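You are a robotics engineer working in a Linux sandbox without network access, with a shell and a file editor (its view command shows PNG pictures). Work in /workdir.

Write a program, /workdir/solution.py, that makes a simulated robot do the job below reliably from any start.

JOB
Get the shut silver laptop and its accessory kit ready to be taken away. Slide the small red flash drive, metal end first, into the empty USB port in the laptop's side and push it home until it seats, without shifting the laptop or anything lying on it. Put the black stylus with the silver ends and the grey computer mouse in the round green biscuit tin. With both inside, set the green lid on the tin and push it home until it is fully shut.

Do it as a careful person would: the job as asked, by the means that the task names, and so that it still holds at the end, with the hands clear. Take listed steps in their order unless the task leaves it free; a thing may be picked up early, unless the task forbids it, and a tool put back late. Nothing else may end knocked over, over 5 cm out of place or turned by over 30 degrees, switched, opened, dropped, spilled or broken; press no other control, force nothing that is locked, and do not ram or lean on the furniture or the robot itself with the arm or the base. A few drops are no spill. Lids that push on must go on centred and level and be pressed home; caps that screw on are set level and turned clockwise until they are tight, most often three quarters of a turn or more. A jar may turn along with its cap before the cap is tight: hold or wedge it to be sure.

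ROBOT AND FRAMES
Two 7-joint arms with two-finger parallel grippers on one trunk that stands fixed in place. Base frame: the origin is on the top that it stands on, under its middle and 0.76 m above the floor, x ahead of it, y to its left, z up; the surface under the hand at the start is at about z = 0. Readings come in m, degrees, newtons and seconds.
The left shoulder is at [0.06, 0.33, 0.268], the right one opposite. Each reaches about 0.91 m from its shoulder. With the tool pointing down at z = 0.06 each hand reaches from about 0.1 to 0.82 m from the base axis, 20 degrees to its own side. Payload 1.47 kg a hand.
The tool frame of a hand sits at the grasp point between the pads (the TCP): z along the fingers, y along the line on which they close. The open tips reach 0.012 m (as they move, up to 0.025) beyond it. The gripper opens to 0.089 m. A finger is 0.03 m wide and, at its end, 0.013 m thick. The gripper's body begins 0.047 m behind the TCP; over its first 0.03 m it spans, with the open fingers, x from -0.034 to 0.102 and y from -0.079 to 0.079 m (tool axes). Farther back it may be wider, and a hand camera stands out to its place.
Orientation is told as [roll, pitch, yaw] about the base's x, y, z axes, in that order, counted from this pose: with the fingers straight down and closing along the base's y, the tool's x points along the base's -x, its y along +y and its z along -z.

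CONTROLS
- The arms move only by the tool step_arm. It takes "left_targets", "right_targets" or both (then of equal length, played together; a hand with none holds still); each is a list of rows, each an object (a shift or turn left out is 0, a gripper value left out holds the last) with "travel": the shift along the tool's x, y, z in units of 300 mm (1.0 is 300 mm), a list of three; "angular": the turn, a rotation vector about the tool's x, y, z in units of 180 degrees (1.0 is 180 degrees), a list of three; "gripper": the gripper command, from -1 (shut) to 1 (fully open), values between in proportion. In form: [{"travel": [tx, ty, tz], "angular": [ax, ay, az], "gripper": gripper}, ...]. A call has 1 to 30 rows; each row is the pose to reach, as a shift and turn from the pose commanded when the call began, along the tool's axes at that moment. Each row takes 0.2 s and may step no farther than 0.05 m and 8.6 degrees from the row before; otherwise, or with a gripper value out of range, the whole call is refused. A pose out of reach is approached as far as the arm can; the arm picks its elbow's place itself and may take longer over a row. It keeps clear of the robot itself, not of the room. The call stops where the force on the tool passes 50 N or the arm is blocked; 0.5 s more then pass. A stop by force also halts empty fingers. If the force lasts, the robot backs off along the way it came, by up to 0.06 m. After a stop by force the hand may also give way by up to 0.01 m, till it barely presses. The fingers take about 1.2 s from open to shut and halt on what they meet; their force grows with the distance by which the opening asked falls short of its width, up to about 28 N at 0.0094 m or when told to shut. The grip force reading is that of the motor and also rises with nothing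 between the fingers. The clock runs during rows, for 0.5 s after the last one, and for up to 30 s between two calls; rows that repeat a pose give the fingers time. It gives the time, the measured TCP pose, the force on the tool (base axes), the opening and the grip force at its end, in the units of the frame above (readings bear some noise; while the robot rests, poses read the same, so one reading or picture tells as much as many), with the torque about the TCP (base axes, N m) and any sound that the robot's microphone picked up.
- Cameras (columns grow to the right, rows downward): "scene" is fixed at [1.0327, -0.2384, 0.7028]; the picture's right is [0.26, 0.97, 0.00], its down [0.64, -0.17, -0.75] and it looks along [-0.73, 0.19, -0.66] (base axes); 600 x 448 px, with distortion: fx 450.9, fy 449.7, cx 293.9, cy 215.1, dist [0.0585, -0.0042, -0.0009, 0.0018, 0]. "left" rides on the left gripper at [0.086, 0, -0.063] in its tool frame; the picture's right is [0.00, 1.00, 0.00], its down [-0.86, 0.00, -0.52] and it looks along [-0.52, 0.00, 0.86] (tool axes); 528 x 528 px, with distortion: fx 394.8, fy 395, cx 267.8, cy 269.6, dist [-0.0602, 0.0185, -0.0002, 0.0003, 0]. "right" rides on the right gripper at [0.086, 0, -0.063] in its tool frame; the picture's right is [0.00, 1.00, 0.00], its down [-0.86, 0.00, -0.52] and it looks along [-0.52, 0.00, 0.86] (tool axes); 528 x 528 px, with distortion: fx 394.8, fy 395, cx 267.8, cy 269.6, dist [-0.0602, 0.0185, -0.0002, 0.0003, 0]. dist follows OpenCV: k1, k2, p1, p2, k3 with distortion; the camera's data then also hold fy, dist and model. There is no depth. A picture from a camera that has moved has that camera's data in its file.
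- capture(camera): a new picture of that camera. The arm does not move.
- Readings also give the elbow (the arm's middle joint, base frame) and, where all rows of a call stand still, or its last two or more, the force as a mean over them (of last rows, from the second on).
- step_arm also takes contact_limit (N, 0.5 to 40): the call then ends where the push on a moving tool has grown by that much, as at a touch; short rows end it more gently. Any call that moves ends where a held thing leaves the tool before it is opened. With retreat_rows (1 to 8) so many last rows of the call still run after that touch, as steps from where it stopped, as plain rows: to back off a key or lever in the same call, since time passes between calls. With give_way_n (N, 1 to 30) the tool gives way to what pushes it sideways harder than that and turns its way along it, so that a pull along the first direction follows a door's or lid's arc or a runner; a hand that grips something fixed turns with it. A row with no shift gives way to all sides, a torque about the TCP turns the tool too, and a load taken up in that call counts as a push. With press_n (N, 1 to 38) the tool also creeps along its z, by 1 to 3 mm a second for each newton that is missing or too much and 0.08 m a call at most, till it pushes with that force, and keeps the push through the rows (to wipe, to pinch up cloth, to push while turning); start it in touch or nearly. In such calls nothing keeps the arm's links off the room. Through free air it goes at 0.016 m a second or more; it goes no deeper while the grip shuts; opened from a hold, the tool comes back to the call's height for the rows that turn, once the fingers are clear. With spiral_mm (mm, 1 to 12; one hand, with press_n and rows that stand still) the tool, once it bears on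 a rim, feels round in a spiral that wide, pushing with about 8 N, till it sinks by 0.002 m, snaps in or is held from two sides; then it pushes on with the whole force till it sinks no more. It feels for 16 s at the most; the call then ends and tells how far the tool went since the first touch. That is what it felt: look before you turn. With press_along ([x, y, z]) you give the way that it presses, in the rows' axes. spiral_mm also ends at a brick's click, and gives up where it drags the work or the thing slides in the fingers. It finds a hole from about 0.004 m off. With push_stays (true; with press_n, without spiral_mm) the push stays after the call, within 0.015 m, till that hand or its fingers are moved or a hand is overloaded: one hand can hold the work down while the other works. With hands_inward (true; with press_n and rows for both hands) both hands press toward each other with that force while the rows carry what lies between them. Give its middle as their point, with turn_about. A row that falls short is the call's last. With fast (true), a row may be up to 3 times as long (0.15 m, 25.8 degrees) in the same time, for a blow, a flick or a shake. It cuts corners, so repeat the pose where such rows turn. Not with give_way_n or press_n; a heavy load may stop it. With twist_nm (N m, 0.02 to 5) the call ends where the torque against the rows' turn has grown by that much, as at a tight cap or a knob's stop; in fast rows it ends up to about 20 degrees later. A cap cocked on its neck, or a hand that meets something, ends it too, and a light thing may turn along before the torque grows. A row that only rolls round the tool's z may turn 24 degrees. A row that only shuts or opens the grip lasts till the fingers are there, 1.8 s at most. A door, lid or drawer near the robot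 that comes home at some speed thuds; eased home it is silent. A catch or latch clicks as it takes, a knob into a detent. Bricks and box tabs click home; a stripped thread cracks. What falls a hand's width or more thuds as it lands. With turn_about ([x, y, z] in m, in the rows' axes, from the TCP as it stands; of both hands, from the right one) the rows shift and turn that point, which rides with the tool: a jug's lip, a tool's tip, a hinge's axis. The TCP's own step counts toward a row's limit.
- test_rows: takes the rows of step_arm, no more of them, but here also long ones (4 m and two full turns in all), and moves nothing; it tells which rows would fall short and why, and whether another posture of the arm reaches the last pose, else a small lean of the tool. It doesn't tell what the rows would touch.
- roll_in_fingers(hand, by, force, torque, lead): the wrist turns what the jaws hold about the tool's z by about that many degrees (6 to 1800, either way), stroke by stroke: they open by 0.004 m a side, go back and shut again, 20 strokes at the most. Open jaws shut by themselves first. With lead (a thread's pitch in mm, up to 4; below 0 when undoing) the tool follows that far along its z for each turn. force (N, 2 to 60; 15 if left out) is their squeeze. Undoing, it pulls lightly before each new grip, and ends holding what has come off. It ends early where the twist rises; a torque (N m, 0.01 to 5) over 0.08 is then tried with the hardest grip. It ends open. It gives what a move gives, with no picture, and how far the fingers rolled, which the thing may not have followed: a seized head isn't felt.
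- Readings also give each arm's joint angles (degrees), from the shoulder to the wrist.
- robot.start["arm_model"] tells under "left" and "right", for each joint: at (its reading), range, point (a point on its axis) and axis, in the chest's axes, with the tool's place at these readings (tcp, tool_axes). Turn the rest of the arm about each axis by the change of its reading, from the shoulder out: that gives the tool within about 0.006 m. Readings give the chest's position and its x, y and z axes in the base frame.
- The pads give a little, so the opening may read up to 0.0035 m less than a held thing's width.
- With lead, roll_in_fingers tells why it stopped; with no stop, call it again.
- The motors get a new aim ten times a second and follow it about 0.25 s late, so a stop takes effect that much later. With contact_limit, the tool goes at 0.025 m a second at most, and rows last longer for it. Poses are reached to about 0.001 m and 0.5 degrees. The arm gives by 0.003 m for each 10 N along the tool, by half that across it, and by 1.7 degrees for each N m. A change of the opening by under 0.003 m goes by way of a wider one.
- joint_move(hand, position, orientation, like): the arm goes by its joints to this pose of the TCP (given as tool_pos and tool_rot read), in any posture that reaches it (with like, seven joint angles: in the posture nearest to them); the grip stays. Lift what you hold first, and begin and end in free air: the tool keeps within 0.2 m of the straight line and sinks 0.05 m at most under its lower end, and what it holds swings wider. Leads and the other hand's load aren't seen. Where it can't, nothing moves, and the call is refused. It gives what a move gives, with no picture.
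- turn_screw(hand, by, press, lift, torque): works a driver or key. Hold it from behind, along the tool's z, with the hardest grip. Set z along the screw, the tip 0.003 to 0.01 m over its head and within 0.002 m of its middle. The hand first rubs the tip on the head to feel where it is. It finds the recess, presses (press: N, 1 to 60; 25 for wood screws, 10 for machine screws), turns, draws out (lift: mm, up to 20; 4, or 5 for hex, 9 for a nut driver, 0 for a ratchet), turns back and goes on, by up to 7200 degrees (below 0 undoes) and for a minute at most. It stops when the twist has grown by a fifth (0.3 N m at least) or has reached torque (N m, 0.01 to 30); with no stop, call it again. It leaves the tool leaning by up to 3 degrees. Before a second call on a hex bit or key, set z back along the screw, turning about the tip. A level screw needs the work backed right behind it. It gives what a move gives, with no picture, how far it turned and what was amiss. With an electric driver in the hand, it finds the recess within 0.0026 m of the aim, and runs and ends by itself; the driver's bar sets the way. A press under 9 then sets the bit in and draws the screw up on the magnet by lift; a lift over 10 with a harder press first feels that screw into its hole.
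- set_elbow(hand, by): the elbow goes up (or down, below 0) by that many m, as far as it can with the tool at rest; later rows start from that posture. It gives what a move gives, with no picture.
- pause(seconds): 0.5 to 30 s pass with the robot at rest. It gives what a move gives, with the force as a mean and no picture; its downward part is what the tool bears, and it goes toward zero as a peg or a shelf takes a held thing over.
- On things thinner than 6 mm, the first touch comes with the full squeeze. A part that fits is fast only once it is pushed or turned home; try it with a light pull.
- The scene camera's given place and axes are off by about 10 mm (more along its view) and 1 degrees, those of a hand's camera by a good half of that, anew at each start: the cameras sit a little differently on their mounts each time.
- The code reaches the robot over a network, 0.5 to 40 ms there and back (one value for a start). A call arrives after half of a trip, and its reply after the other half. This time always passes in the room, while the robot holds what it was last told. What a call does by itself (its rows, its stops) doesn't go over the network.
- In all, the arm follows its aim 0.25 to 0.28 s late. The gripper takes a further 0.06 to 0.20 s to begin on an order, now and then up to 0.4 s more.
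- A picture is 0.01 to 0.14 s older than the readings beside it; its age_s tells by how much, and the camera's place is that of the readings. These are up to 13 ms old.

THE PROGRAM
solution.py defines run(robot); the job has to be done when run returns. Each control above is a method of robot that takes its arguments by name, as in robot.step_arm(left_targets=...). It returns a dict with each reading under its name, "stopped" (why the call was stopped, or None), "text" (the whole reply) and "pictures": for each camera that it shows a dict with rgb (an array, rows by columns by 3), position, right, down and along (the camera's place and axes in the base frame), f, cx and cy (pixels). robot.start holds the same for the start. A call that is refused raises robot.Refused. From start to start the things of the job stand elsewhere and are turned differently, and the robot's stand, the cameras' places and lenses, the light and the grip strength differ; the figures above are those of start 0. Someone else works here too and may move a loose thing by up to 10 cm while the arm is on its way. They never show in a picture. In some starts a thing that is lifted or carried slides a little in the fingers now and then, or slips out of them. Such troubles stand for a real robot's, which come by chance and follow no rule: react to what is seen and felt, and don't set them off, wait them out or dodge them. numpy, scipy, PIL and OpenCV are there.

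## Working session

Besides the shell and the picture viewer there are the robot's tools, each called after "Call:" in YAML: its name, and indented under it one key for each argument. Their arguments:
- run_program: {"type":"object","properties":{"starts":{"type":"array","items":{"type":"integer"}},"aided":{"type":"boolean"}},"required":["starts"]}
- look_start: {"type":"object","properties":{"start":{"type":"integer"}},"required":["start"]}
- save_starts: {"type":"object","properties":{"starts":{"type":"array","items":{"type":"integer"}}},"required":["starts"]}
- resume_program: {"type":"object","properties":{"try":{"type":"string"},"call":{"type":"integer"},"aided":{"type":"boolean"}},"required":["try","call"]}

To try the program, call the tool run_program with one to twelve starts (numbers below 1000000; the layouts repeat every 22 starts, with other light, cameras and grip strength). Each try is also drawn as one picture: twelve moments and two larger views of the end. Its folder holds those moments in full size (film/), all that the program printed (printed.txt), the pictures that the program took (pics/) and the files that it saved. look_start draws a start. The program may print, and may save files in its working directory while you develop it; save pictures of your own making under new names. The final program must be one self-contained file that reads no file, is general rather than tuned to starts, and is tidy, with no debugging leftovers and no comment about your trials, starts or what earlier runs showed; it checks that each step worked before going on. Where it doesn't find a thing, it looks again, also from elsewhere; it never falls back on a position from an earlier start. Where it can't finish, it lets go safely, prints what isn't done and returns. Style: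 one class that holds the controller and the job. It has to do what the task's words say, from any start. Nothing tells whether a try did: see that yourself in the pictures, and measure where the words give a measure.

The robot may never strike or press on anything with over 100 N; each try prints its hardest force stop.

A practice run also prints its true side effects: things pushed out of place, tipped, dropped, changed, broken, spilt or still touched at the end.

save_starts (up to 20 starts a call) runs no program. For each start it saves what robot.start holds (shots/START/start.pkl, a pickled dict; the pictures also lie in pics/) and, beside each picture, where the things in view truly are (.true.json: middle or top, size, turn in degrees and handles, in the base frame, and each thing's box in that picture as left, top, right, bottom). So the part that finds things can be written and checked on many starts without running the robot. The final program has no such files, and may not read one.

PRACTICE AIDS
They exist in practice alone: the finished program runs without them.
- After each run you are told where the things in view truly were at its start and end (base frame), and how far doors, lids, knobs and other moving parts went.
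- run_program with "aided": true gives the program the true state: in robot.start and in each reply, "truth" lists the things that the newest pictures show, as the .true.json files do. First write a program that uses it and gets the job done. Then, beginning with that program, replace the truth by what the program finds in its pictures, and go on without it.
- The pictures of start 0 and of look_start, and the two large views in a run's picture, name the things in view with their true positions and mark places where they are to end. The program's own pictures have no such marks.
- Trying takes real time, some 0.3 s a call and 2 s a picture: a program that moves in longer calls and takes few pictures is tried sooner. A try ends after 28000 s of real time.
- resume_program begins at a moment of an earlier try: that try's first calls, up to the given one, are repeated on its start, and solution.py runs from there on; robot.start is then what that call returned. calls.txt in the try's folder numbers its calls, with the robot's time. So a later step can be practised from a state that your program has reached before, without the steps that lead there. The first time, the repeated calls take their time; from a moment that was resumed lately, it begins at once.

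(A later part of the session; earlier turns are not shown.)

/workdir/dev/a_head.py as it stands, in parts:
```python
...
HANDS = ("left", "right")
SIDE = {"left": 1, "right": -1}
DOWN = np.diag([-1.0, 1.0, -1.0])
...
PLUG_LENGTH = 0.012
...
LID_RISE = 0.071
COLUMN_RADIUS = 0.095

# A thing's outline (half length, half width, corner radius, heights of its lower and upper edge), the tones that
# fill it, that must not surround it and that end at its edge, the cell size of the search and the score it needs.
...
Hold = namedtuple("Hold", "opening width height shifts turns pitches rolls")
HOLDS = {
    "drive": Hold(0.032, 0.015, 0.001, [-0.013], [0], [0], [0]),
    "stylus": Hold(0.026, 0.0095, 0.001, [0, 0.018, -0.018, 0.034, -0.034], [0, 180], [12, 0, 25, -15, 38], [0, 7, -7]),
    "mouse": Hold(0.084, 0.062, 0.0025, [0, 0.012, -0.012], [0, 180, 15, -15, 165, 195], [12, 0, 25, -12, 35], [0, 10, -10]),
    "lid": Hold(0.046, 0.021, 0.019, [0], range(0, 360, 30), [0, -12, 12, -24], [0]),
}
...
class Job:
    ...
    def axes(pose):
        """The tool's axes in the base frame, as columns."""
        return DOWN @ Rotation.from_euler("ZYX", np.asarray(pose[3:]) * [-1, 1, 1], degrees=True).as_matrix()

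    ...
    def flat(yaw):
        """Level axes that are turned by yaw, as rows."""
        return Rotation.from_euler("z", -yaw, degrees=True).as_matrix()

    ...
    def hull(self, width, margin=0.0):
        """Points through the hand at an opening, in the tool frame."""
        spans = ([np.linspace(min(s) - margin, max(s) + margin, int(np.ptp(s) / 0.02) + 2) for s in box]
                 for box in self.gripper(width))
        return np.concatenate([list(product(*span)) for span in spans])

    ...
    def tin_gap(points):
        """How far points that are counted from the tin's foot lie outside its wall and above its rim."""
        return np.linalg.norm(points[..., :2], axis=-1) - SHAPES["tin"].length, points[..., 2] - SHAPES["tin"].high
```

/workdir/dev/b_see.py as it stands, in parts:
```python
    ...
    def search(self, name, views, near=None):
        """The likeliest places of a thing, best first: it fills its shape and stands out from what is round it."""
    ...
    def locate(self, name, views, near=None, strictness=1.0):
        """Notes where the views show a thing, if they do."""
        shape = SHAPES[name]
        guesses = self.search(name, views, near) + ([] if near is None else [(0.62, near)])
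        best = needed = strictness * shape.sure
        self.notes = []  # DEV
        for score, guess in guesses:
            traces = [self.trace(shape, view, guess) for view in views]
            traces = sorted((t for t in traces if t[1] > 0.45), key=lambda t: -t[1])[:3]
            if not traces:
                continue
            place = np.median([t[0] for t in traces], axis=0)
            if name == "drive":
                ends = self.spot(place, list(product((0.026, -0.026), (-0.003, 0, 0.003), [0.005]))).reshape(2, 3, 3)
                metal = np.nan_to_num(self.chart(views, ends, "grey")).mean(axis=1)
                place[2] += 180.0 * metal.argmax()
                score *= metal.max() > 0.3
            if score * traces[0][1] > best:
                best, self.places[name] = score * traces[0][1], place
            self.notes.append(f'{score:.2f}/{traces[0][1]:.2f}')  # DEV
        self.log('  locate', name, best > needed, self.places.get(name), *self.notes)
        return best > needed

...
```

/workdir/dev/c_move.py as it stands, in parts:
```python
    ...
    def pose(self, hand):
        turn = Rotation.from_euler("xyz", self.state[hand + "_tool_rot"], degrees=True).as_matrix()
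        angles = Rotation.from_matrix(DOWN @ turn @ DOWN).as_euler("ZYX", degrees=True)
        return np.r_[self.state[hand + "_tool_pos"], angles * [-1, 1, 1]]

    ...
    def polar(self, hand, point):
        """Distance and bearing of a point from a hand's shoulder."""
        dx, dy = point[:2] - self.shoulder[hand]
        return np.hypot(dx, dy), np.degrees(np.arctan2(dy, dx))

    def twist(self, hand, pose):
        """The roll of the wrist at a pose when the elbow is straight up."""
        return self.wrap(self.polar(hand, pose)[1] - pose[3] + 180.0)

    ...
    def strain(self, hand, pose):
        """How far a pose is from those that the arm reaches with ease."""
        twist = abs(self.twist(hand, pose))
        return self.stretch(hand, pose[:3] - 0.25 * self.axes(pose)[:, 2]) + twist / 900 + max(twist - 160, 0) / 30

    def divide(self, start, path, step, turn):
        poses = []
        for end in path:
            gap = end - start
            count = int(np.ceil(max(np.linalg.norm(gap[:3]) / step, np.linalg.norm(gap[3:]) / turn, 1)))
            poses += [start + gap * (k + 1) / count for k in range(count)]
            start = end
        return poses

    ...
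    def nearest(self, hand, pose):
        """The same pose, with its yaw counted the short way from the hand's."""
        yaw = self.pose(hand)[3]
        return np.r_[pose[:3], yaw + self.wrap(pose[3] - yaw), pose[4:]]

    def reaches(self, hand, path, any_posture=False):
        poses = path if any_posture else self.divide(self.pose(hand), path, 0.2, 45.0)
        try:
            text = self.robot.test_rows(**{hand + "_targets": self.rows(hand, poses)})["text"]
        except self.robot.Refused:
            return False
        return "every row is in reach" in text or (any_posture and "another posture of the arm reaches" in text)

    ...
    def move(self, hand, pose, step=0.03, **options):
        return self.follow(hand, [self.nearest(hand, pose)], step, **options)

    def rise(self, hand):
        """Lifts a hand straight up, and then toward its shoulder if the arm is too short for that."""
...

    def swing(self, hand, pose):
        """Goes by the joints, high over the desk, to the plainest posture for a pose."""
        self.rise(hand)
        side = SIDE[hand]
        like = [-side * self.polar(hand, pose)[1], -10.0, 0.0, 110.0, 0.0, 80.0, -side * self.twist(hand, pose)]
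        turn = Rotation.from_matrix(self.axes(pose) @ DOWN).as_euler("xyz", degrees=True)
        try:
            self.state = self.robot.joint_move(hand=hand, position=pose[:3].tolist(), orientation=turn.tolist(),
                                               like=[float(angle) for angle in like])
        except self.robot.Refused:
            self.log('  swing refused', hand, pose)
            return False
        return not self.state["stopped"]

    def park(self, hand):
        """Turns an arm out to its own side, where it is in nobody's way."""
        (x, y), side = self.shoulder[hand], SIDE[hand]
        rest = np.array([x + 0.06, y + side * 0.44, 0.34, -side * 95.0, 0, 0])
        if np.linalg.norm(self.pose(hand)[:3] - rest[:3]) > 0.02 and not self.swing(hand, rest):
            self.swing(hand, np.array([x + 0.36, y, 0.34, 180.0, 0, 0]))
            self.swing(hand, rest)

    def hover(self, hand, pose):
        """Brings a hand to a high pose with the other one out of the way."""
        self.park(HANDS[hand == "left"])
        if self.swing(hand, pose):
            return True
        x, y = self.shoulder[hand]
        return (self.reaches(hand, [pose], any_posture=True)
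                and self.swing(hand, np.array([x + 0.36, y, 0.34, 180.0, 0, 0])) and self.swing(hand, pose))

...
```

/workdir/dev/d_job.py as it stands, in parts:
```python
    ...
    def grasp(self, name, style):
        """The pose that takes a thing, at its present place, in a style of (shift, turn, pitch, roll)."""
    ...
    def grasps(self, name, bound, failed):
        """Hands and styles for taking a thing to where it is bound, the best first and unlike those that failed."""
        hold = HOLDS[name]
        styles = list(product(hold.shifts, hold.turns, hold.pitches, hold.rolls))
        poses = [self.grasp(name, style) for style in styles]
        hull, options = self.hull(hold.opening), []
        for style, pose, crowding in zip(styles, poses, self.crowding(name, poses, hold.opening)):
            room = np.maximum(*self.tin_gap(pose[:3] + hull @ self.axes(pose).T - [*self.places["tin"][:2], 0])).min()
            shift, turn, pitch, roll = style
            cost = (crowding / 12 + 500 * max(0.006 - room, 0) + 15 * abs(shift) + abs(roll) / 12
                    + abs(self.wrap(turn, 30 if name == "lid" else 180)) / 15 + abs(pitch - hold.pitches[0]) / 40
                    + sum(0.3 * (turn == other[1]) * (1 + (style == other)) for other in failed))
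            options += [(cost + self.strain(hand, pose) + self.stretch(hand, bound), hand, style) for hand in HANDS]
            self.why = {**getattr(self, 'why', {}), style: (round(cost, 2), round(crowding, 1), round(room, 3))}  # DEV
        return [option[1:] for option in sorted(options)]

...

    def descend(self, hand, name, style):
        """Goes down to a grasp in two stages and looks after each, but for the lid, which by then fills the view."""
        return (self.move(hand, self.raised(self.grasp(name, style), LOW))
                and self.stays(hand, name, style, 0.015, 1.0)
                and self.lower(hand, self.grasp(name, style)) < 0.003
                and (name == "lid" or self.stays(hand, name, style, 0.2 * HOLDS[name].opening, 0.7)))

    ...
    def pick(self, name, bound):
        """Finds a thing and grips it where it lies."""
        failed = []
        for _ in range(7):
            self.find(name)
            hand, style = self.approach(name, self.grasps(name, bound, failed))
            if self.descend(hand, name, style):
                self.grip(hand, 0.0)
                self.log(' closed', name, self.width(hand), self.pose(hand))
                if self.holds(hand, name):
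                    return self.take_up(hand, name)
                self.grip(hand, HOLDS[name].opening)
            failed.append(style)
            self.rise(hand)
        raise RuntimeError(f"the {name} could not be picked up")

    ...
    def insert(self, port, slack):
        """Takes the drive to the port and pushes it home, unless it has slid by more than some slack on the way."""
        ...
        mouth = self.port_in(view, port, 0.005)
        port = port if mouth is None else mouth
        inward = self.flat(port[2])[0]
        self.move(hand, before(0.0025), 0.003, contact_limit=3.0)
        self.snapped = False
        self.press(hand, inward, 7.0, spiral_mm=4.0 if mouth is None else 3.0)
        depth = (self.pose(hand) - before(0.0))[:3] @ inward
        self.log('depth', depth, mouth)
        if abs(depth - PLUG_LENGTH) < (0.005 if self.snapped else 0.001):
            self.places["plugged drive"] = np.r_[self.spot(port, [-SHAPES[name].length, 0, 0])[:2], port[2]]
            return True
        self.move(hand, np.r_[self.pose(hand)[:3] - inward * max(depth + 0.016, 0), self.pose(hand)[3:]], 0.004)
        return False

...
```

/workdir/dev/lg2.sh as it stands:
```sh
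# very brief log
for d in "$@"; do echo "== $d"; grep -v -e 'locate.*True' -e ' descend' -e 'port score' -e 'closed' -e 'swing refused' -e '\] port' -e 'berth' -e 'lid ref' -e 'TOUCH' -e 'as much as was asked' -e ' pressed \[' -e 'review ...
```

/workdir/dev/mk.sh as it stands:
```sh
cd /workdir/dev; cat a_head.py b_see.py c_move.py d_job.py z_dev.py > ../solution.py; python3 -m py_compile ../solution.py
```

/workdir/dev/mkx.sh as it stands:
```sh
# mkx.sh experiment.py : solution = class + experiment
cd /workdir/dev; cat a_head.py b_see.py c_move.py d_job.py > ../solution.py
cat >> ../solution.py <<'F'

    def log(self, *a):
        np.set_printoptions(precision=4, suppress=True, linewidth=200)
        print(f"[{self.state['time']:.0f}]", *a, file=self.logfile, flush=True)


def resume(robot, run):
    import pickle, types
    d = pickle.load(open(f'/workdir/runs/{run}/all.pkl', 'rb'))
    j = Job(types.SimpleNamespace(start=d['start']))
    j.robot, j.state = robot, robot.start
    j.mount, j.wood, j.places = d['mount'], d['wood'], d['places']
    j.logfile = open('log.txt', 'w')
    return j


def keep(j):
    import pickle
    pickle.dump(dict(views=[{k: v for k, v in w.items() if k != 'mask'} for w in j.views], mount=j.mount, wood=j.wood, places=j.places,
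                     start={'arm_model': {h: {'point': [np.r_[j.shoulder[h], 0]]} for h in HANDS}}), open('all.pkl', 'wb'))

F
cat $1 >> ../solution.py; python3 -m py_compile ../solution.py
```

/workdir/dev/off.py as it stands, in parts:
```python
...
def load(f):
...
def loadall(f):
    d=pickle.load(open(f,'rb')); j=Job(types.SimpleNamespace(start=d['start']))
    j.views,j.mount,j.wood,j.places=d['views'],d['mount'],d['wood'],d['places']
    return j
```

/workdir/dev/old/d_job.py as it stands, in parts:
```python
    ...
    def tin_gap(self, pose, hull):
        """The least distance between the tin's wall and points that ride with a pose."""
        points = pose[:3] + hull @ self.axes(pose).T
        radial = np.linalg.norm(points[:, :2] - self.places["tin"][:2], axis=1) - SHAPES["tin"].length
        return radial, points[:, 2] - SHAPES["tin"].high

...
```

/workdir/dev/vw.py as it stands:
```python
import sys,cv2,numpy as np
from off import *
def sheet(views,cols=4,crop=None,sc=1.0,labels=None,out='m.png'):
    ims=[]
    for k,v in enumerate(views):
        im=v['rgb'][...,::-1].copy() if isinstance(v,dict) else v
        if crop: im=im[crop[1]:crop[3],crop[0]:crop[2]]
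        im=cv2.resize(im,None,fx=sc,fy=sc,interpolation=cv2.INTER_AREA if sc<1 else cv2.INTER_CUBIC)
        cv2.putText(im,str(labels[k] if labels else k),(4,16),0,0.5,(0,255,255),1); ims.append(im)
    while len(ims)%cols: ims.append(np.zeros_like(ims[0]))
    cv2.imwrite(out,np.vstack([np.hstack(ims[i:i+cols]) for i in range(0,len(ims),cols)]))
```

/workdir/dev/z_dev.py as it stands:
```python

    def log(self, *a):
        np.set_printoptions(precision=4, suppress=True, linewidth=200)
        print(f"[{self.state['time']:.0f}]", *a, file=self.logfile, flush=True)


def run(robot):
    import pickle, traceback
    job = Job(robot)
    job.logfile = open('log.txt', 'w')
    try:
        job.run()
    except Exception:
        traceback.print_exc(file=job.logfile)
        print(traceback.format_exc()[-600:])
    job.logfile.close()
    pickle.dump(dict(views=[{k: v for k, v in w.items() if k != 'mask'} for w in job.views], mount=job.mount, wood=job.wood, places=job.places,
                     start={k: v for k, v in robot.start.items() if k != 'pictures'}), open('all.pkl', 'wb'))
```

View /workdir/dev/m.png

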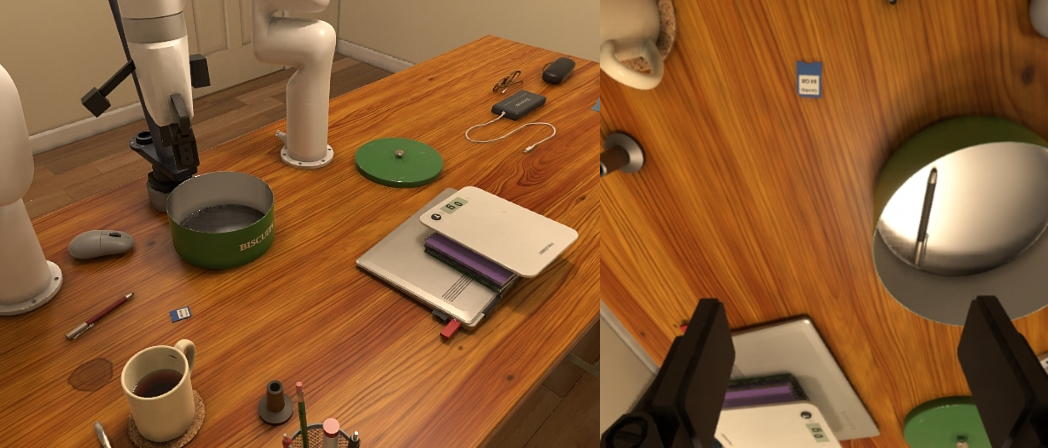

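```bash
cd /workdir && sed -n '112,132p' runs/025_start105/calls.txt; echo; cat runs/026_start105/calls.txt | tail -5; grep -l 'blocked' runs/*/log.txt; python3 - <<'E'
import pickle,numpy as np
np.set_printoptions(precision=3,suppress=True,linewidth=200)
d=pickle.load(open('runs/025_start105/all.pkl','rb'))
m=d['start']['arm_model']['right']
for k,v in m.items(): print(k, np.array(v).tolist())
E
```

```text
112 202.9 s capture
113 207.6 s joint_move
114 211.1 s joint_move
115 212.1 s pause
116 212.1 s capture
117 215.4 s step_arm
118 215.4 s test_rows
119 215.4 s test_rows
120 218.1 s joint_move
121 218.1 s test_rows
122 218.1 s test_rows
123 220.4 s joint_move
124 220.4 s test_rows
125 221.1 s step_arm
126 222.6 s step_arm
127 225.5 s joint_move
128 228.0 s joint_move
129 228.0 s test_rows
130 230.3 s step_arm
131 231.3 s pause
132 231.3 s capture

121 222.3 s test_rows
122 222.3 s test_rows
123 224.4 s joint_move
124 224.5 s capture
125 224.6 s capture
runs/025_start105/log.txt
runs/026_start105/log.txt
at [47.06, -14.18, -8.45, 108.84, -2.08, 85.19, -140.93]
range [[-175.0, 175.0], [-116.0, 118.0], [-175.0, 175.0], [-3.0, 181.0], [-175.0, 175.0], [-95.0, 178.0], [-175.0, 175.0]]
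point [[0.06, -0.33, 0.0], [0.06, -0.33, 0.0], [0.0111, -0.3826, 0.2841], [0.051, -0.3509, 0.2968], [0.3229, -0.134, 0.3453], [0.3229, -0.134, 0.3453], [0.382, -0.0862, 0.2483]]
axis [[0.0, 0.0, 1.0], [-0.7321, 0.6812, 0.0], [-0.1669, -0.1794, 0.9695], [-0.6272, 0.7781, 0.036], [0.7739, 0.6277, -0.0838], [-0.6299, 0.7766, -0.0001], [0.0002, 0.0, -1.0]]
slides [False, False, False, False, False, False, False]
tcp [0.382, -0.0862, 0.0985]
tool_axes [[-1.0, 0.0003, -0.0002], [0.0003, 1.0, 0.0], [0.0002, 0.0, -1.0]]
```

```bash
cd /workdir/dev && python3 - <<'E'
from off import *
import os
j=loadall('../runs/025_start105/all.pkl')
rows=[]
for f in sorted(glob.glob('../runs/0[12]*/log.txt')):
    hand=None
    for l in open(f):
        m=re.search(r'\] approach (\w+) (\w+) (\(.*?\))',l)
        if m: hand=m[2]; style=m[3]
        m=re.search(r'closed (\w+) [\d.]+ \[(.*?)\]',l)
        if m and hand:
            p=np.array(m[2].split(),float)
            P=p[:3]+j.hull(HOLDS[m[1]].opening)@j.axes(p).T
            o=HANDS[hand=='left']
            rows.append((np.linalg.norm(P[:,:2]-j.shoulder[o],axis=1).min(),np.linalg.norm(P[:,:2]-j.shoulder[hand],axis=1).min(),np.linalg.norm(P[:,:2],axis=1).min(),f[8:20],m[1],hand,style,p[:2]))
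for k,nm in enumerate(('other','own','post')):
    print(nm)
    for r in sorted(rows,key=lambda r:r[k])[:9]: print('  %.3f %.3f %.3f'%r[:3],*r[3:])
E
```

```text
other
  0.069 0.395 0.102 018_start68/ mouse left (0, 0, 12, 0) [ 0.09 -0.17]
  0.069 0.398 0.093 025_start105 mouse left (0.012, 0, 12, 0) [ 0.07 -0.18]
  0.070 0.392 0.100 017_start46/ mouse left (0, 0, 12, 0) [ 0.09 -0.17]
  0.072 0.442 0.108 017_start51/ mouse left (0, 0, 25, 0) [ 0.03 -0.2 ]
  0.073 0.404 0.073 024_start103 mouse left (0, 0, 12, 0) [ 0.06 -0.17]
  0.074 0.440 0.106 018_start73/ mouse left (0, 0, 25, 0) [ 0.03 -0.2 ]
  0.075 0.414 0.102 016_start0/l mouse left (0, 180, 12, 0) [ 0.08 -0.16]
  0.076 0.382 0.089 018_start83/ mouse left (0, 0, 25, 0) [ 0.06 -0.18]
  0.080 0.388 0.060 018_start75/ mouse left (0.012, 0, 25, 0) [ 0.07 -0.18]
own
  0.436 0.072 0.178 017_start61/ mouse right (-0.012, 0, 25, 0) [ 0.15 -0.21]
  0.440 0.076 0.170 024_start91/ mouse right (0, 0, 12, 0) [ 0.16 -0.19]
  0.458 0.077 0.211 017_start64/ stylus right (0, 0, 12, 0) [ 0.19 -0.22]
  0.475 0.082 0.193 025_start102 mouse right (0, 180, 35, 0) [ 0.15 -0.2 ]
  0.449 0.082 0.177 018_start79/ mouse right (0, 0, 25, 0) [ 0.15 -0.2 ]
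  0.428 0.082 0.181 024_start94/ mouse right (0, 0, 25, 0) [ 0.17 -0.22]
  0.451 0.083 0.208 025_start108 stylus right (0, 0, 12, 0) [ 0.19 -0.21]
  0.448 0.085 0.177 025_start101 mouse right (0, 0, 25, 0) [ 0.16 -0.2 ]
  0.526 0.086 0.252 025_start104 stylus right (0, 0, 12, 0) [ 0.21 -0.24]
post
  0.115 0.378 0.044 025_start95/ mouse left (0, 180, 12, 0) [-0.01 -0.12]
  0.080 0.388 0.060 018_start75/ mouse left (0.012, 0, 25, 0) [ 0.07 -0.18]
  0.151 0.355 0.060 024_start99/ mouse left (0, 180, 12, 0) [ 0.09 -0.1 ]
  0.093 0.385 0.060 025_start109 mouse left (0, 180, 12, 0) [ 0.03 -0.15]
  0.087 0.385 0.062 024_start103 mouse left (0.012, 0, 12, 0) [ 0.07 -0.15]
  0.073 0.404 0.073 024_start103 mouse left (0, 0, 12, 0) [ 0.06 -0.17]
  0.291 0.264 0.085 025_start101 stylus left (0, 0, 12, 0) [0.17 0.02]
  0.264 0.293 0.088 017_start57/ stylus right (0, 0, 12, 0) [0.18 0.02]
  0.076 0.382 0.089 018_start83/ mouse left (0, 0, 25, 0) [ 0.06 -0.18]
```

```bash
cd /workdir/dev && python3 - <<'E'
def sub(f, a, b):
    s = open(f).read()
    assert s.count(a) == 1, (f, a, s.count(a))
    open(f, 'w').write(s.replace(a, b))
sub('d_job.py', '''            room = np.maximum(*self.tin_gap(pose[:3] + hull @ self.axes(pose).T - [*self.places["tin"][:2], 0])).min()
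''', '''            points = pose[:3] + hull @ self.axes(pose).T
            room = np.maximum(*self.tin_gap(points - [*self.places["tin"][:2], 0])).min()
''')
sub('d_job.py', '''(crowding / 12 + 500 * max(0.006 - room, 0) + 15''', '''(crowding / 12 + 500 * max(0.006 - room, 0) + 40 * self.intrusion(points) + 15''')
sub('d_job.py', 'round(room, 3))}', 'round(room, 3), round(self.intrusion(points), 3))}')
sub('c_move.py', '''    def divide(self''', '''    def intrusion(self, points):
        """How deep points lie in the room that is kept free round the arms' columns and the post between them."""
        uprights = [(column, COLUMN_RADIUS + 0.01) for column in self.shoulder.values()] + [(np.zeros(2), POST_RADIUS)]
        return max(max(radius - np.linalg.norm(points[:, :2] - axis, axis=1).min(), 0) for axis, radius in uprights)

    def divide(self''')
sub('a_head.py', 'COLUMN_RADIUS = 0.095\n', 'COLUMN_RADIUS = 0.095\nPOST_RADIUS = 0.075\n')
E
cat > e11.py <<'E'
from off import *
def initial(d):
    j=loadall(d+'/all.pkl'); j.views=j.views[:14]; P={}
    for l in open(d+'/log.txt'):
        m=re.search(r'locate (\w+) True \[(.*?)\]',l)
        if m: P.setdefault(m[1],np.array(m[2].split(),float))
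    j.places=P
    return j
if __name__=='__main__':
  seen=set()
  for d in sorted(glob.glob('../runs/02[45]_*'))+sorted(glob.glob('../runs/018_*')):
    k=int(d.split('start')[1])%22
    if k in seen: continue
    seen.add(k); j=initial(d)
    for n in ('mouse','stylus'):
        g=j.grasps(n,j.places['tin'],[])
        if n=='stylus' and np.hypot(*(j.places[n][:2]-[.06,-.33]))>.25: continue
        f=lambda h,s: f"{h[0]}{s} {tuple(float(x) for x in j.why[s])} st{j.strain(h,j.grasp(n,s)):.1f}".replace(', ',',')
        print(k,n[:3],j.places[n],' | '.join(f(*x) for x in g[:2]))
E
python3 e11.py
```

```text
12 mou [  0.1   -0.52 103.33] r(-0.012,180,35,0) (1.74,11.8,0.24,0.0) st0.9 | r(-0.012,0,-12,0) (2.74,23.5,0.233,0.0) st0.2
15 mou [ 0.06 -0.17 82.81] l(0,180,0,10) (3.96,33.0,0.041,0.002) st0.7 | l(-0.012,180,0,10) (4.15,27.3,0.052,0.014) st0.7
15 sty [  0.23  -0.29 105.3 ] r(0,180,38,0) (0.69,0.5,0.204,0.0) st0.3 | r(-0.018,180,25,0) (0.67,0.9,0.196,0.0) st0.5
3 mou [ 0.15 -0.19 36.56] l(-0.012,180,0,0) (1.69,5.7,0.01,0.018) st0.2 | l(0,165,-12,0) (1.74,1.3,0.01,0.001) st0.2
5 mou [ 0.37 -0.19 23.28] r(0,180,12,0) (0.12,1.5,0.041,0.0) st0.1 | r(-0.012,180,12,0) (0.25,0.8,0.041,0.0) st0.1
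5 sty [ 0.16 -0.21 70.78] l(0,0,38,0) (0.76,1.4,0.017,0.0) st0.0 | l(0.018,0,25,0) (0.77,2.1,0.029,0.0) st0.1
6 mou [ 0.17 -0.22 62.96] l(0.012,0,35,0) (0.78,0.3,0.143,0.0) st0.1 | l(0,180,-12,0) (0.63,0.0,0.179,0.001) st0.3
8 mou [ 0.2  -0.26 58.02] l(0,0,35,0) (0.73,0.0,0.032,0.004) st0.1 | l(0.012,0,35,0) (0.77,0.2,0.024,0.0) st0.1
10 mou [ 0.07 -0.19 21.06] l(0,0,12,0) (3.74,25.4,0.022,0.041) st0.2 | l(0,15,12,0) (4.25,25.3,0.024,0.029) st0.1
11 mou [  0.1   -0.18 163.94] l(0,180,12,10) (2.93,18.1,0.197,0.015) st0.2 | l(0,0,0,0) (2.97,20.5,0.211,0.024) st0.2
13 mou [ 0.15 -0.2  30.58] l(0,0,35,0) (0.76,0.2,0.199,0.004) st0.2 | l(0.012,0,35,0) (0.8,0.5,0.191,0.0) st0.2
14 mou [  0.14  -0.2  161.1 ] l(0,0,12,-10) (2.56,8.3,0.008,0.026) st0.1 | l(-0.012,0,12,-10) (2.66,8.2,0.007,0.024) st0.1
16 mou [ 0.3  -0.15 12.96] r(0,180,12,0) (0.04,0.4,0.023,0.0) st0.2 | r(0,0,12,0) (0.0,0.0,0.023,0.0) st0.2
16 sty [ 0.2  -0.24  2.9 ] r(0,0,25,0) (0.46,0.3,0.117,0.003) st0.3 | l(0,0,25,0) (0.46,0.3,0.117,0.003) st0.3
17 mou [ 0.06 -0.18 56.76] l(0,0,12,0) (3.65,26.6,0.041,0.036) st0.1 | l(0.012,0,0,0) (3.95,23.9,0.053,0.037) st0.1
18 mou [ 0.1  -0.14 34.15] l(0.012,0,12,0) (1.55,16.5,0.04,0.0) st0.1 | l(0.012,0,25,0) (1.69,14.2,0.021,0.0) st0.1
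19 mou [ 0.18 -0.17 43.93] l(0,0,12,0) (0.38,4.5,0.037,0.0) st0.1 | l(0.012,0,12,0) (0.42,2.9,0.027,0.0) st0.1
20 mou [  0.46  -0.25 116.75] r(0,0,12,0) (0.0,0.0,0.198,0.0) st0.1 | r(0,180,12,0) (0.02,0.2,0.214,0.0) st0.1
20 sty [ 0.18 -0.22 60.99] l(0,0,25,0) (0.66,1.0,0.023,0.006) st0.1 | l(0.034,0,12,0) (0.67,1.9,0.022,0.0) st0.1
21 mou [  0.03  -0.14 100.22] l(0,180,12,10) (3.83,29.6,0.139,0.013) st0.5 | l(-0.012,0,12,-10) (4.43,32.7,0.103,0.017) st0.0
1 mou [  0.16  -0.53 166.99] r(0,180,35,0) (0.82,2.9,0.237,0.0) st0.2 | r(0,180,12,0) (0.74,8.9,0.232,0.0) st0.3
4 mou [  0.45  -0.28 171.56] r(0,0,12,0) (0.14,1.7,0.161,0.0) st0.1 | r(0.012,0,12,0) (0.24,0.7,0.152,0.0) st0.1
7 mou [  0.03  -0.21 159.51] l(0,0,12,0) (4.76,34.7,0.176,0.047) st0.2 | l(0,0,12,10) (4.91,23.3,0.187,0.053) st0.2
9 mou [ 0.07 -0.19 87.88] l(0,0,12,-10) (5.44,28.4,0.076,0.056) st0.1 | l(0.012,0,12,-10) (5.53,32.9,0.069,0.044) st0.0
0 mou [ 0.08 -0.16 29.69] l(0,0,12,-10) (3.67,27.8,0.044,0.013) st0.2 | l(0.012,0,12,-10) (3.69,30.6,0.036,0.003) st0.2
2 mou [ 0.08 -0.17 62.15] l(0.012,180,0,10) (2.52,13.6,0.105,0.002) st0.3 | l(0,180,-12,10) (2.57,13.6,0.099,0.0) st0.2
```

```bash
cd /workdir && cat > dev/x1.py <<'E'
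def run(robot):
    j = resume(robot, '025_start105'); h = 'left'
    j.log(j.swing(h, np.array([0.26, -0.11, 0.27, 57, 10, 10])), j.pose(h))
    for p in ([0.2, -0.145], [0.17, -0.16], [0.14, -0.17], [0.11, -0.177], [0.06, -0.186]):
        goal = np.array([*p, 0.27, 57, 10, 10])
        j.log(robot.test_rows(left_targets=j.rows(h, [goal]))['text'][:300])
        ok = j.move(h, goal, contact_limit=3.0)
        j.log(ok, j.pose(h), j.state[h + '_ft_force'], j.state['stopped'])
        if not ok: break
    j.log(j.state['text'][-400:])
    j.swing(h, np.array([0.30, -0.15, 0.33, 10, -10, 0]))
    j.swing(h, np.array([0.33, -0.25, 0.27, 180, 50, 0]))
    cv2.imwrite('v_left.png', robot.capture(camera='left')['pictures']['left']['rgb'][..., ::-1])
E
sh dev/mkx.sh x1.py
```

```text
(no output)
```

Call:
resume_program:
  try: "025_start105"
  call: 122

```text
start 105: the program ran to its end; ended at 233 s after 8 calls; force stops 0; side effects: none; picture: runs/027_start105/film.png
truly, at the start (base frame, m): stylus middle [0.507, -0.067, 0.005], turned 43.0 degrees; computer mouse middle [0.058, -0.186, 0.019], turned -30.0 degrees; biscuit tin middle [0.173, 0.007, 0.043], turned 99.0 degrees; kitchen scale tare button middle [0.453, 0.285, 0.06], slid to -0.0 (shut 0.0, open 0.002); kitchen scale middle [0.539, 0.34, 0.053], turned -90.0 degrees; laptop lid middle [0.498, 0.3, 0.014], turned to -0.0 degrees (shut 0.0, open 105.0); notebook middle [0.54, 0.34, 0.037], turned 0.0 degrees; laptop middle [0.5, 0.3, 0.007], turned -85.0 degrees; notebook middle [0.54, 0.34, 0.025], turned 0.0 degrees; memory card middle [0.575, 0.148, 0.009], turned 5.0 degrees; flash drive middle [0.436, 0.03, 0.004], turned -90.0 degrees; mug middle [0.43, -0.26,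 0.053], turned 115.0 degrees; pencil middle [0.619, -0.194, 0.089], turned -9.0 degrees; memory card middle [0.292, -0.165, 0.001], turned -20.0 degrees; stylus stand middle [0.525, -0.16, 0.025], turned -90.0 degrees; pen middle [0.633, -0.222, 0.075], turned 49.0 degrees
truly, at the end (base frame, m): stylus middle [0.214, 0.01, 0.009], turned 70.0 degrees; computer mouse middle [0.058, -0.186, 0.019], turned -30.0 degrees; biscuit tin middle [0.173, 0.007, 0.043], turned 99.0 degrees; memory card middle [0.292, -0.165, 0.001], turned -20.0 degrees; mug middle [0.43, -0.26, 0.053], turned 115.0 degrees; stylus middle [0.212, -0.26, 0.005], turned -82.0 degrees; coaster middle [0.438, -0.276, 0.003], turned -90.0 degrees; stylus stand middle [0.525, -0.16, 0.025], turned -90.0 degrees; pencil middle [0.619, -0.194, 0.089], turned -9.0 degrees; teaspoon middle [0.45, -0.355, 0.007], turned -6.0 degrees; pen middle [0.633, -0.222, 0.075], turned 49.0 degrees; marker pen middle [0.647, -0.183, 0.072], turned 37.0 degrees; pen middle [0.659, -0.226, 0.075], turned 111.0 degrees; pen middle [0.669, -0.178, 0.075], turned -132.0 degrees; sticky notes middle [0.56, -0.32, 0.005], turned -76.0 degrees
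truly, parts that move: kitchen scale tare button slides from 0 (shut) to 2 (open) mm: -0 at the start, -0 to -0 on the way, -0 at the end; laptop lid turns from 0 (shut) to 105 (open) degrees: -0 at the start, -0 to -0 on the way, -0 at the end
```

```bash
cd /workdir && sh dev/mk.sh; d=$(ls -d runs/027*); cat $d/log.txt | cut -c1-330
```

```text
[225] True [ 0.2601 -0.1094  0.2698 57.1    10.1     9.9   ]
[225] every row is in reach
[229] True [ 0.1993 -0.1458  0.2693 57.1    10.1     9.9   ] [-0.6, 1.2, 0.7] None
[229] left hand would fall short: row 1 (row 1: the arm would meet the other arm; short by 0.005 m and 0.0 degrees; no clear posture reaches the last pose from here; it does with the tool turned by [-8.0, -12.0, 3.0] degrees about the base axes)
[231]   stop left [ 0.1749 -0.1573  0.2702 57.1    10.      9.9   ] None None
[231] False [ 0.1749 -0.1573  0.2702 57.1    10.      9.9   ] [0.5, -0.1, 1.0] None
[231] : [0.0, 0.1, 95.1]
right_ft_force: [-0.6, -0.7, 0.2]
right_torque: [0.0, 0.01, 0.01]
right_grip_width: 0.0891
right_grip_force: 0.1
right_joint angles: [-79.3, -6.9, -2.7, 106.0, -0.3, 80.7, 3.0]
right_elbow: [0.0615, -0.3459, 0.5659]
left joints allow a turn about the tool's z of: [120.0, 0.0]
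chest position: [-0.0001, 0.0001, 0.268]
chest axes: [[1.0, 0.0, 0.0], [0.0, 1.0, 0.0], [0.0, 0.0, 1.0]]
[233]   swing refused left [  0.33  -0.25   0.27 180.    50.     0.  ]
```

```bash
cd /workdir && grep -h -e 'closed lid' -e 'left the tool' runs/025_start{102,95}/log.txt | cut -c1-100; grep -h -e 'locate mouse' -e 'approach mouse' runs/025_start{95,97}/log.txt | sed 's/np.float64//g; s/  */ /g'| cut -c1-120; sed -n '/depth/,/closed stylus/p' runs/025_start92/log.txt | sed 's/np.float64//g; s/  */ /g'| cut -c1-140; grep -A4 'locate tin False' runs/025_start97/log.txt | cut -c1-140; cd dev; python3 - <<'E'
def sub(f, a, b):
    s = open(f).read()
    assert s.count(a) == 1, (f, a, s.count(a))
    open(f, 'w').write(s.replace(a, b))
s = open('c_move.py').read()
i = s.index('    def swing('); k = s.index('    def park(')
s = s[:i] + '''    def aloof(self, hand, pose):
        """A pose drawn back from the other arm's shoulder, which a move by the joints might graze."""
        lack = max(0.3 - self.polar(OTHER[hand], pose)[0], 0)
        return pose + 0.7 * lack * np.array([1, SIDE[hand], 0, 0, 0, 0])

    def swing(self, hand, pose):
        """Goes by the joints, high over the desk, to the plainest posture for a pose."""
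        self.rise(hand)
        start, end, side = self.aloof(hand, self.pose(hand)), self.aloof(hand, pose), SIDE[hand]
        if not np.allclose(start, self.pose(hand)):
            self.move(hand, start)
        like = [-side * self.polar(hand, end)[1], -10.0, 0.0, 110.0, 0.0, 80.0, -side * self.twist(hand, end)]
        turn = Rotation.from_matrix(self.axes(end) @ DOWN).as_euler("xyz", degrees=True)
        try:
            self.state = self.robot.joint_move(hand=hand, position=end[:3].tolist(), orientation=turn.tolist(),
                                               like=[float(angle) for angle in like])
        except self.robot.Refused:
            self.log('  swing refused', hand, pose)
            return False
        if self.state["stopped"]: self.log('SWING STOPPED blocked', hand, pose, self.pose(hand))  # DEV
        if self.state["stopped"] or np.allclose(end, pose):
            return not self.state["stopped"]
        return self.reaches(hand, [self.nearest(hand, pose)]) and self.move(hand, pose)

''' + s[k:]
open('c_move.py', 'w').write(s)
sub('c_move.py', 'self.park(HANDS[hand == "left"])', 'self.park(OTHER[hand])')
sub('d_job.py', 'self.park(HANDS[hand == "left"])', 'self.park(OTHER[hand])')
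sub('a_head.py', 'SIDE = {', 'OTHER = {"left": "right", "right": "left"}\nSIDE = {')
E
sh mk.sh
```

```text
[295]  closed lid 0.0207 [   0.2813    0.412     0.0442 -150.        0.        0.    ]
[298]   stop left [   0.3224    0.3504    0.1748 -149.9      -0.1       0.3   ] stopped in row 10 (l
[333]  closed lid 0.0207 [   0.2794    0.4099    0.0455 -150.2       0.        0.3   ]
[336]   stop left [   0.3175    0.3596    0.1755 -150.1      -0.1       0.1   ] stopped in row 10 (l
[373]  closed lid 0.0205 [   0.2789    0.4158    0.0443 -149.8       0.2      -0.3   ]
[346]  closed lid 0.0212 [   0.2325    0.3589    0.0485 -179.7     -12.1       0.3   ]
[349]   stop left [   0.2317    0.3582    0.0712 -179.7     -12.        0.3   ] stopped in row 2 (le
[387]  closed lid 0.0213 [   0.233     0.3585    0.0464 -179.9     -12.2       0.2   ]
[53] locate mouse True [ 0.0297 -0.2062 159.5107] 0.92/0.64 0.57/0.82
[249] locate mouse True [ 0.032 -0.204 158.1712] 0.93/0.89 0.62/0.89
[256] approach mouse left (0, 0, 25, 0) ((0.95), (7.5), (0.178)) [ 89. 7. 15. 105. -29. 67. 93.]
[258] locate mouse True [ 0.0328 -0.2047 157.2967] 0.93/0.90 0.62/0.90
[266] locate mouse False [ 0.0328 -0.2047 157.2967]
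[274] locate mouse True [ -0.0121 -0.1221 155.808 ] 0.95/0.99
[280] approach mouse left (0, 180, 12, 0) ((1.09), (13.0), (0.134)) [ 82. -0. 12. 110. 12. 75. -115.]
[282] locate mouse True [ -0.0119 -0.1222 154.9787] 0.95/0.84 0.62/0.84
[291] locate mouse True [ -0.0135 -0.1201 158.0149] 0.63/0.62 0.62/0.60
[53] locate mouse True [ 0.0705 -0.1944 87.8767] 0.69/0.79
[217] locate mouse True [ 0.072 -0.1943 87.1452] 0.93/0.89 0.62/0.88
[223] approach mouse left (0.012, 0, 25, 0) ((2.1), (19.2), (0.05)) [ 54. -12. 33. 130. 15. 36. -16.]
[225] locate mouse True [ 0.0715 -0.1938 86.6112] 0.93/0.86 0.62/0.87
[234] locate mouse False [ 0.0715 -0.1938 86.6112] 0.32/0.47
[240] locate mouse True [ 0.1567 -0.1882 64.1858] 0.95/0.84
[253] approach mouse right (0, 180, -12, 0) ((1.56), (11.5), (0.033)) [ 55. -52. 2. 149. -0. 95. -8.]
[255] locate mouse True [ 0.158 -0.1868 70.6749] 0.90/0.92 0.62/0.92
[263] locate mouse True [ 0.1558 -0.1956 71.6878] 0.46/0.83 0.62/0.82
[157] depth 0.0101866402184976 None
[169] locate stylus True [ 0.3418 0.0042 91.231 ] 0.94/0.82 0.62/0.84
[176] approach stylus left (0.034, 0, 25, -7) ((1.42), (0.0), (0.006)) [ 45. -22. -11. 136. 24. 59. -68.]
[179] locate stylus True [ 0.3413 0.0036 91.5606] 0.85/0.81 0.62/0.81
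[179] descend stylus shift [-0.6643 -0.5846 -0. 0.3296 0. 0. ]
[187] locate stylus True [ 0.341 0.015 91.865] 0.80/0.72 0.62/0.84
[187] descend stylus shift [-0.6324 11.4556 0. 0.3044 0. 0. ]
[198] locate stylus True [ 0.342 0.0043 91.3185] 0.95/0.84 0.62/0.72
[206] approach stylus left (0.034, 0, 25, -7) ((2.02), (0.0), (0.006)) [ 45. -22. -11. 137. 24. 59. -67.]
[209] locate stylus True [ 0.3412 0.0082 91.5244] 0.85/0.70 0.62/0.80
[209] descend stylus shift [-0.9871 3.9784 0. 0.2059 0. 0. ]
[217] locate stylus True [ 0.3411 0.0126 91.8525] 0.84/0.74 0.62/0.84
[217] descend stylus shift [-0.3132 4.3759 0. 0.3281 0. 0. ]
[220] closed stylus 0.0 [ 0.3441 0.0525 0.0347 91.6 25.2 -7.3 ]
[272]   locate tin False [0.204  0.0615 0.    ]
[274]   locate tin True [ 0.2036  0.0612 -0.    ] 0.49/0.88 0.62/0.88
[282]  lowered 0.00019105513412509545 0.0628
[293]   locate tin True [0.2044 0.0613 0.0001] 0.99/1.00 0.62/1.00
[293] in tin mouse 1.0 [ -0.025   0.021 160.   ]
```

```bash
cd /workdir && sed -n '/closed stylus/,/in tin stylus/p' runs/025_start92/log.txt | sed 's/np.float64//g; s/  */ /g'| cut -c1-140; cd dev; python3 - <<'E'
from e11 import *
from vw import sheet
j=initial('../runs/025_start92'); j.views=loadall('../runs/025_start92/all.pkl').views[:21]
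j.places['stylus']=np.array([.343,.005,92])
g=j.grasps('stylus',j.places['tin'],[])
for h,s in g[:8]: print(h,s,tuple(float(x) for x in j.why[s]),j.grasp('stylus',s)*[1000,1000,1000,1,1,1],round(j.strain(h,j.grasp('stylus',s)),2))
j=loadall('../runs/025_start92/all.pkl')
vs=[(k,v) for k,v in enumerate(j.views) if v['pose'][2]<0.155 and 0.02<v['width']<0.03]
sheet([v for k,v in vs],6,None,0.42,[f"{k} z{v['pose'][2]:.4f}" for k,v in vs])
E
```

```text
[220] closed stylus 0.0 [ 0.3441 0.0525 0.0347 91.6 25.2 -7.3 ]
[229] locate stylus False [ 0.3411 0.0126 91.8525]
[235] locate stylus True [ 0.3403 -0.0002 90.9405] 0.94/0.83 0.62/0.76
[243] approach stylus left (0.034, 0, 38, -7) ((2.34), (0.0), (0.008)) [ 60. -29. -28. 144. 29. 50. -75.]
[246] locate stylus True [ 0.3405 -0.0006 90.9823] 0.91/0.90 0.62/0.89
[246] descend stylus shift [ 0.1275 -0.3549 0. 0.0417 0. 0. ]
[254] locate stylus True [ 0.34 -0.0017 91.4057] 0.81/0.93 0.62/0.93
[254] descend stylus shift [-0.9047 -1.1194 0. 0.4235 0. 0. ]
[257] closed stylus 0.0094 [ 0.3419 0.0472 0.0315 90.8 38. -7.1 ]
[257] berth stylus 1.05 ((0.282407669836652), array([ 0.1791, 0.0423, 0.0787, 420.8 , 13. , -12. ]))
[264] locate tin True [ 0.2086 -0.0088 0. ] 0.43/0.50 0.62/0.50
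[270] lowered -0.0007926495594759164 0.0094
[278] locate tin True [ 0.2082 -0.0082 -0.0001] 0.98/1.00 0.62/1.00
[278] in tin stylus 1.0 [-0.05 0.034 56. ]
left (0.034, 0, 25, -7) (1.42, 0.0, 0.007, 0.0) [344.52  49.67  32.2   92.    25.    -7.  ] 0.11
right (0.034, 0, 25, -7) (1.42, 0.0, 0.007, 0.0) [344.52  49.67  32.2   92.    25.    -7.  ] 0.31
left (0.034, 0, 38, -7) (1.74, 0.0, 0.011, 0.0) [344.35  54.5   32.14  92.    38.    -7.  ] 0.14
right (0.034, 0, 38, -7) (1.74, 0.0, 0.011, 0.0) [344.35  54.5   32.14  92.    38.    -7.  ] 0.36
left (0.018, 0, 38, -7) (2.42, 1.3, 0.004, 0.0) [344.91  38.51  32.14  92.    38.    -7.  ] 0.13
left (0.034, 0, 38, 0) (2.41, 0.6, 0.004, 0.0) [341.27  54.51  30.12  92.    38.     0.  ] 0.17
right (0.034, 0, 38, 0) (2.41, 0.6, 0.004, 0.0) [341.27  54.51  30.12  92.    38.     0.  ] 0.34
right (0.018, 0, 38, -7) (2.42, 1.3, 0.004, 0.0) [344.91  38.51  32.14  92.    38.    -7.  ] 0.34
```

View /workdir/dev/m.png

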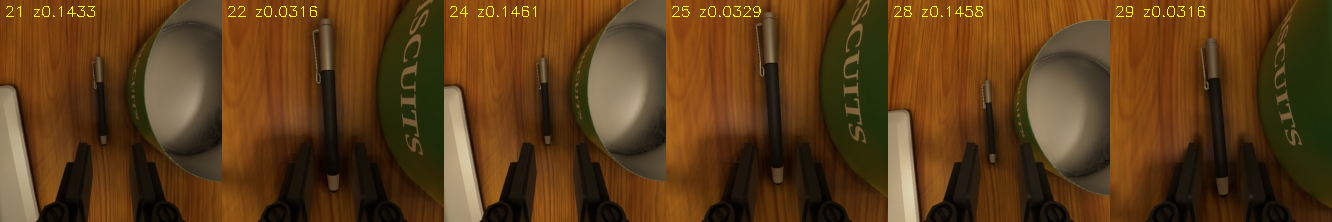

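```bash
cd /workdir/dev && python3 - <<'E'
def sub(f, a, b):
    s = open(f).read()
    assert s.count(a) == 1, (f, a, s.count(a))
    open(f, 'w').write(s.replace(a, b))
sub('a_head.py', '"stylus": Hold(0.026, 0.0095, 0.001,', '"stylus": Hold(0.026, 0.0095, 0.0,')
sub('b_see.py', '''        guesses = self.search(name, views, near) + ([] if near is None else [(0.62, near)])
''', '''        guesses = self.search(name, views, near)
        if near is not None:
            guesses.append((max([0.62] + [score for score, at in guesses if np.linalg.norm(at[:2] - near[:2]) < 0.02]), near))
''')
E
sh mk.sh; python3 - <<'E'
import sys; sys.path.insert(0,'/workdir/dev')
from off import *
j=loadall('/workdir/runs/025_start92/all.pkl'); j.verbose=1
np.set_printoptions(precision=4)
for k in (21,22,24,25): j.locate('stylus',[j.views[k]],np.array([.3418,.0042,91.2]))
E
```

```text
  locate stylus True [ 0.3414  0.0035 91.5581] 0.86/0.80 0.86/0.81
  locate stylus True [ 0.3414  0.003  91.917 ] 0.81/0.72 0.81/0.84
  locate stylus True [ 0.3413  0.0035 91.512 ] 0.85/0.71 0.85/0.79
  locate stylus True [ 0.3415  0.0028 91.8965] 0.84/0.74 0.84/0.84
```

```bash
cd /workdir/dev && python3 - <<'E'
def sub(f, a, b):
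    s = open(f).read()
    assert s.count(a) == 1, (f, a, s.count(a))
    open(f, 'w').write(s.replace(a, b))
f='d_job.py'
sub(f, 'def descend(self, hand, name, style):', 'def descend(self, hand, name, style, leeway):')
sub(f, 'self.grasp(name, style)) < 0.003\n', 'self.grasp(name, style)) < leeway\n')
sub(f, '''        """Finds a thing and grips it where it lies."""''', '''        """Finds a thing and grips it where it lies. Later tries allow for its lying on top of something flat."""''')
sub(f, 'if self.descend(hand, name, style):', 'if self.descend(hand, name, style, 0.003 + 0.004 * len(failed)):')
sub(f, 'if abs(depth - PLUG_LENGTH) < (0.005 if self.snapped else 0.001):', 'if self.snapped and abs(depth - PLUG_LENGTH) < 0.005:')
E
cat > final.sh <<'E'
# builds the program without the development lines
cd /workdir/dev
cat a_head.py b_see.py c_move.py d_job.py | grep -v -e '^ *self\.log(' -e '# DEV$' > ../solution.py
printf '\n\ndef run(robot):\n    Job(robot).run()\n' >> ../solution.py
python3 -m py_compile ../solution.py && ! grep -n -e 'log' -e DEV -e 'notes' -e 'why' ../solution.py
E
sh final.sh; wc ../solution.py; awk 'length>120' ../solution.py | wc -l; sh mk.sh
```

```text
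186:        tint, cool, light = np.log(green / red * wood[0] / wood[1]), blue / green, green / wood[1]
333:        shade = np.log(self.colours(view, grid).sum(axis=0))
364:        slope = ndimage.gaussian_gradient_magnitude(np.log(self.colours(view, floor).sum(axis=0)), 1.0)
712:        """Opens the fingers a little, notes where the load is left and lifts the hand clear."""
  944  5996 51604 ../solution.py
11
```

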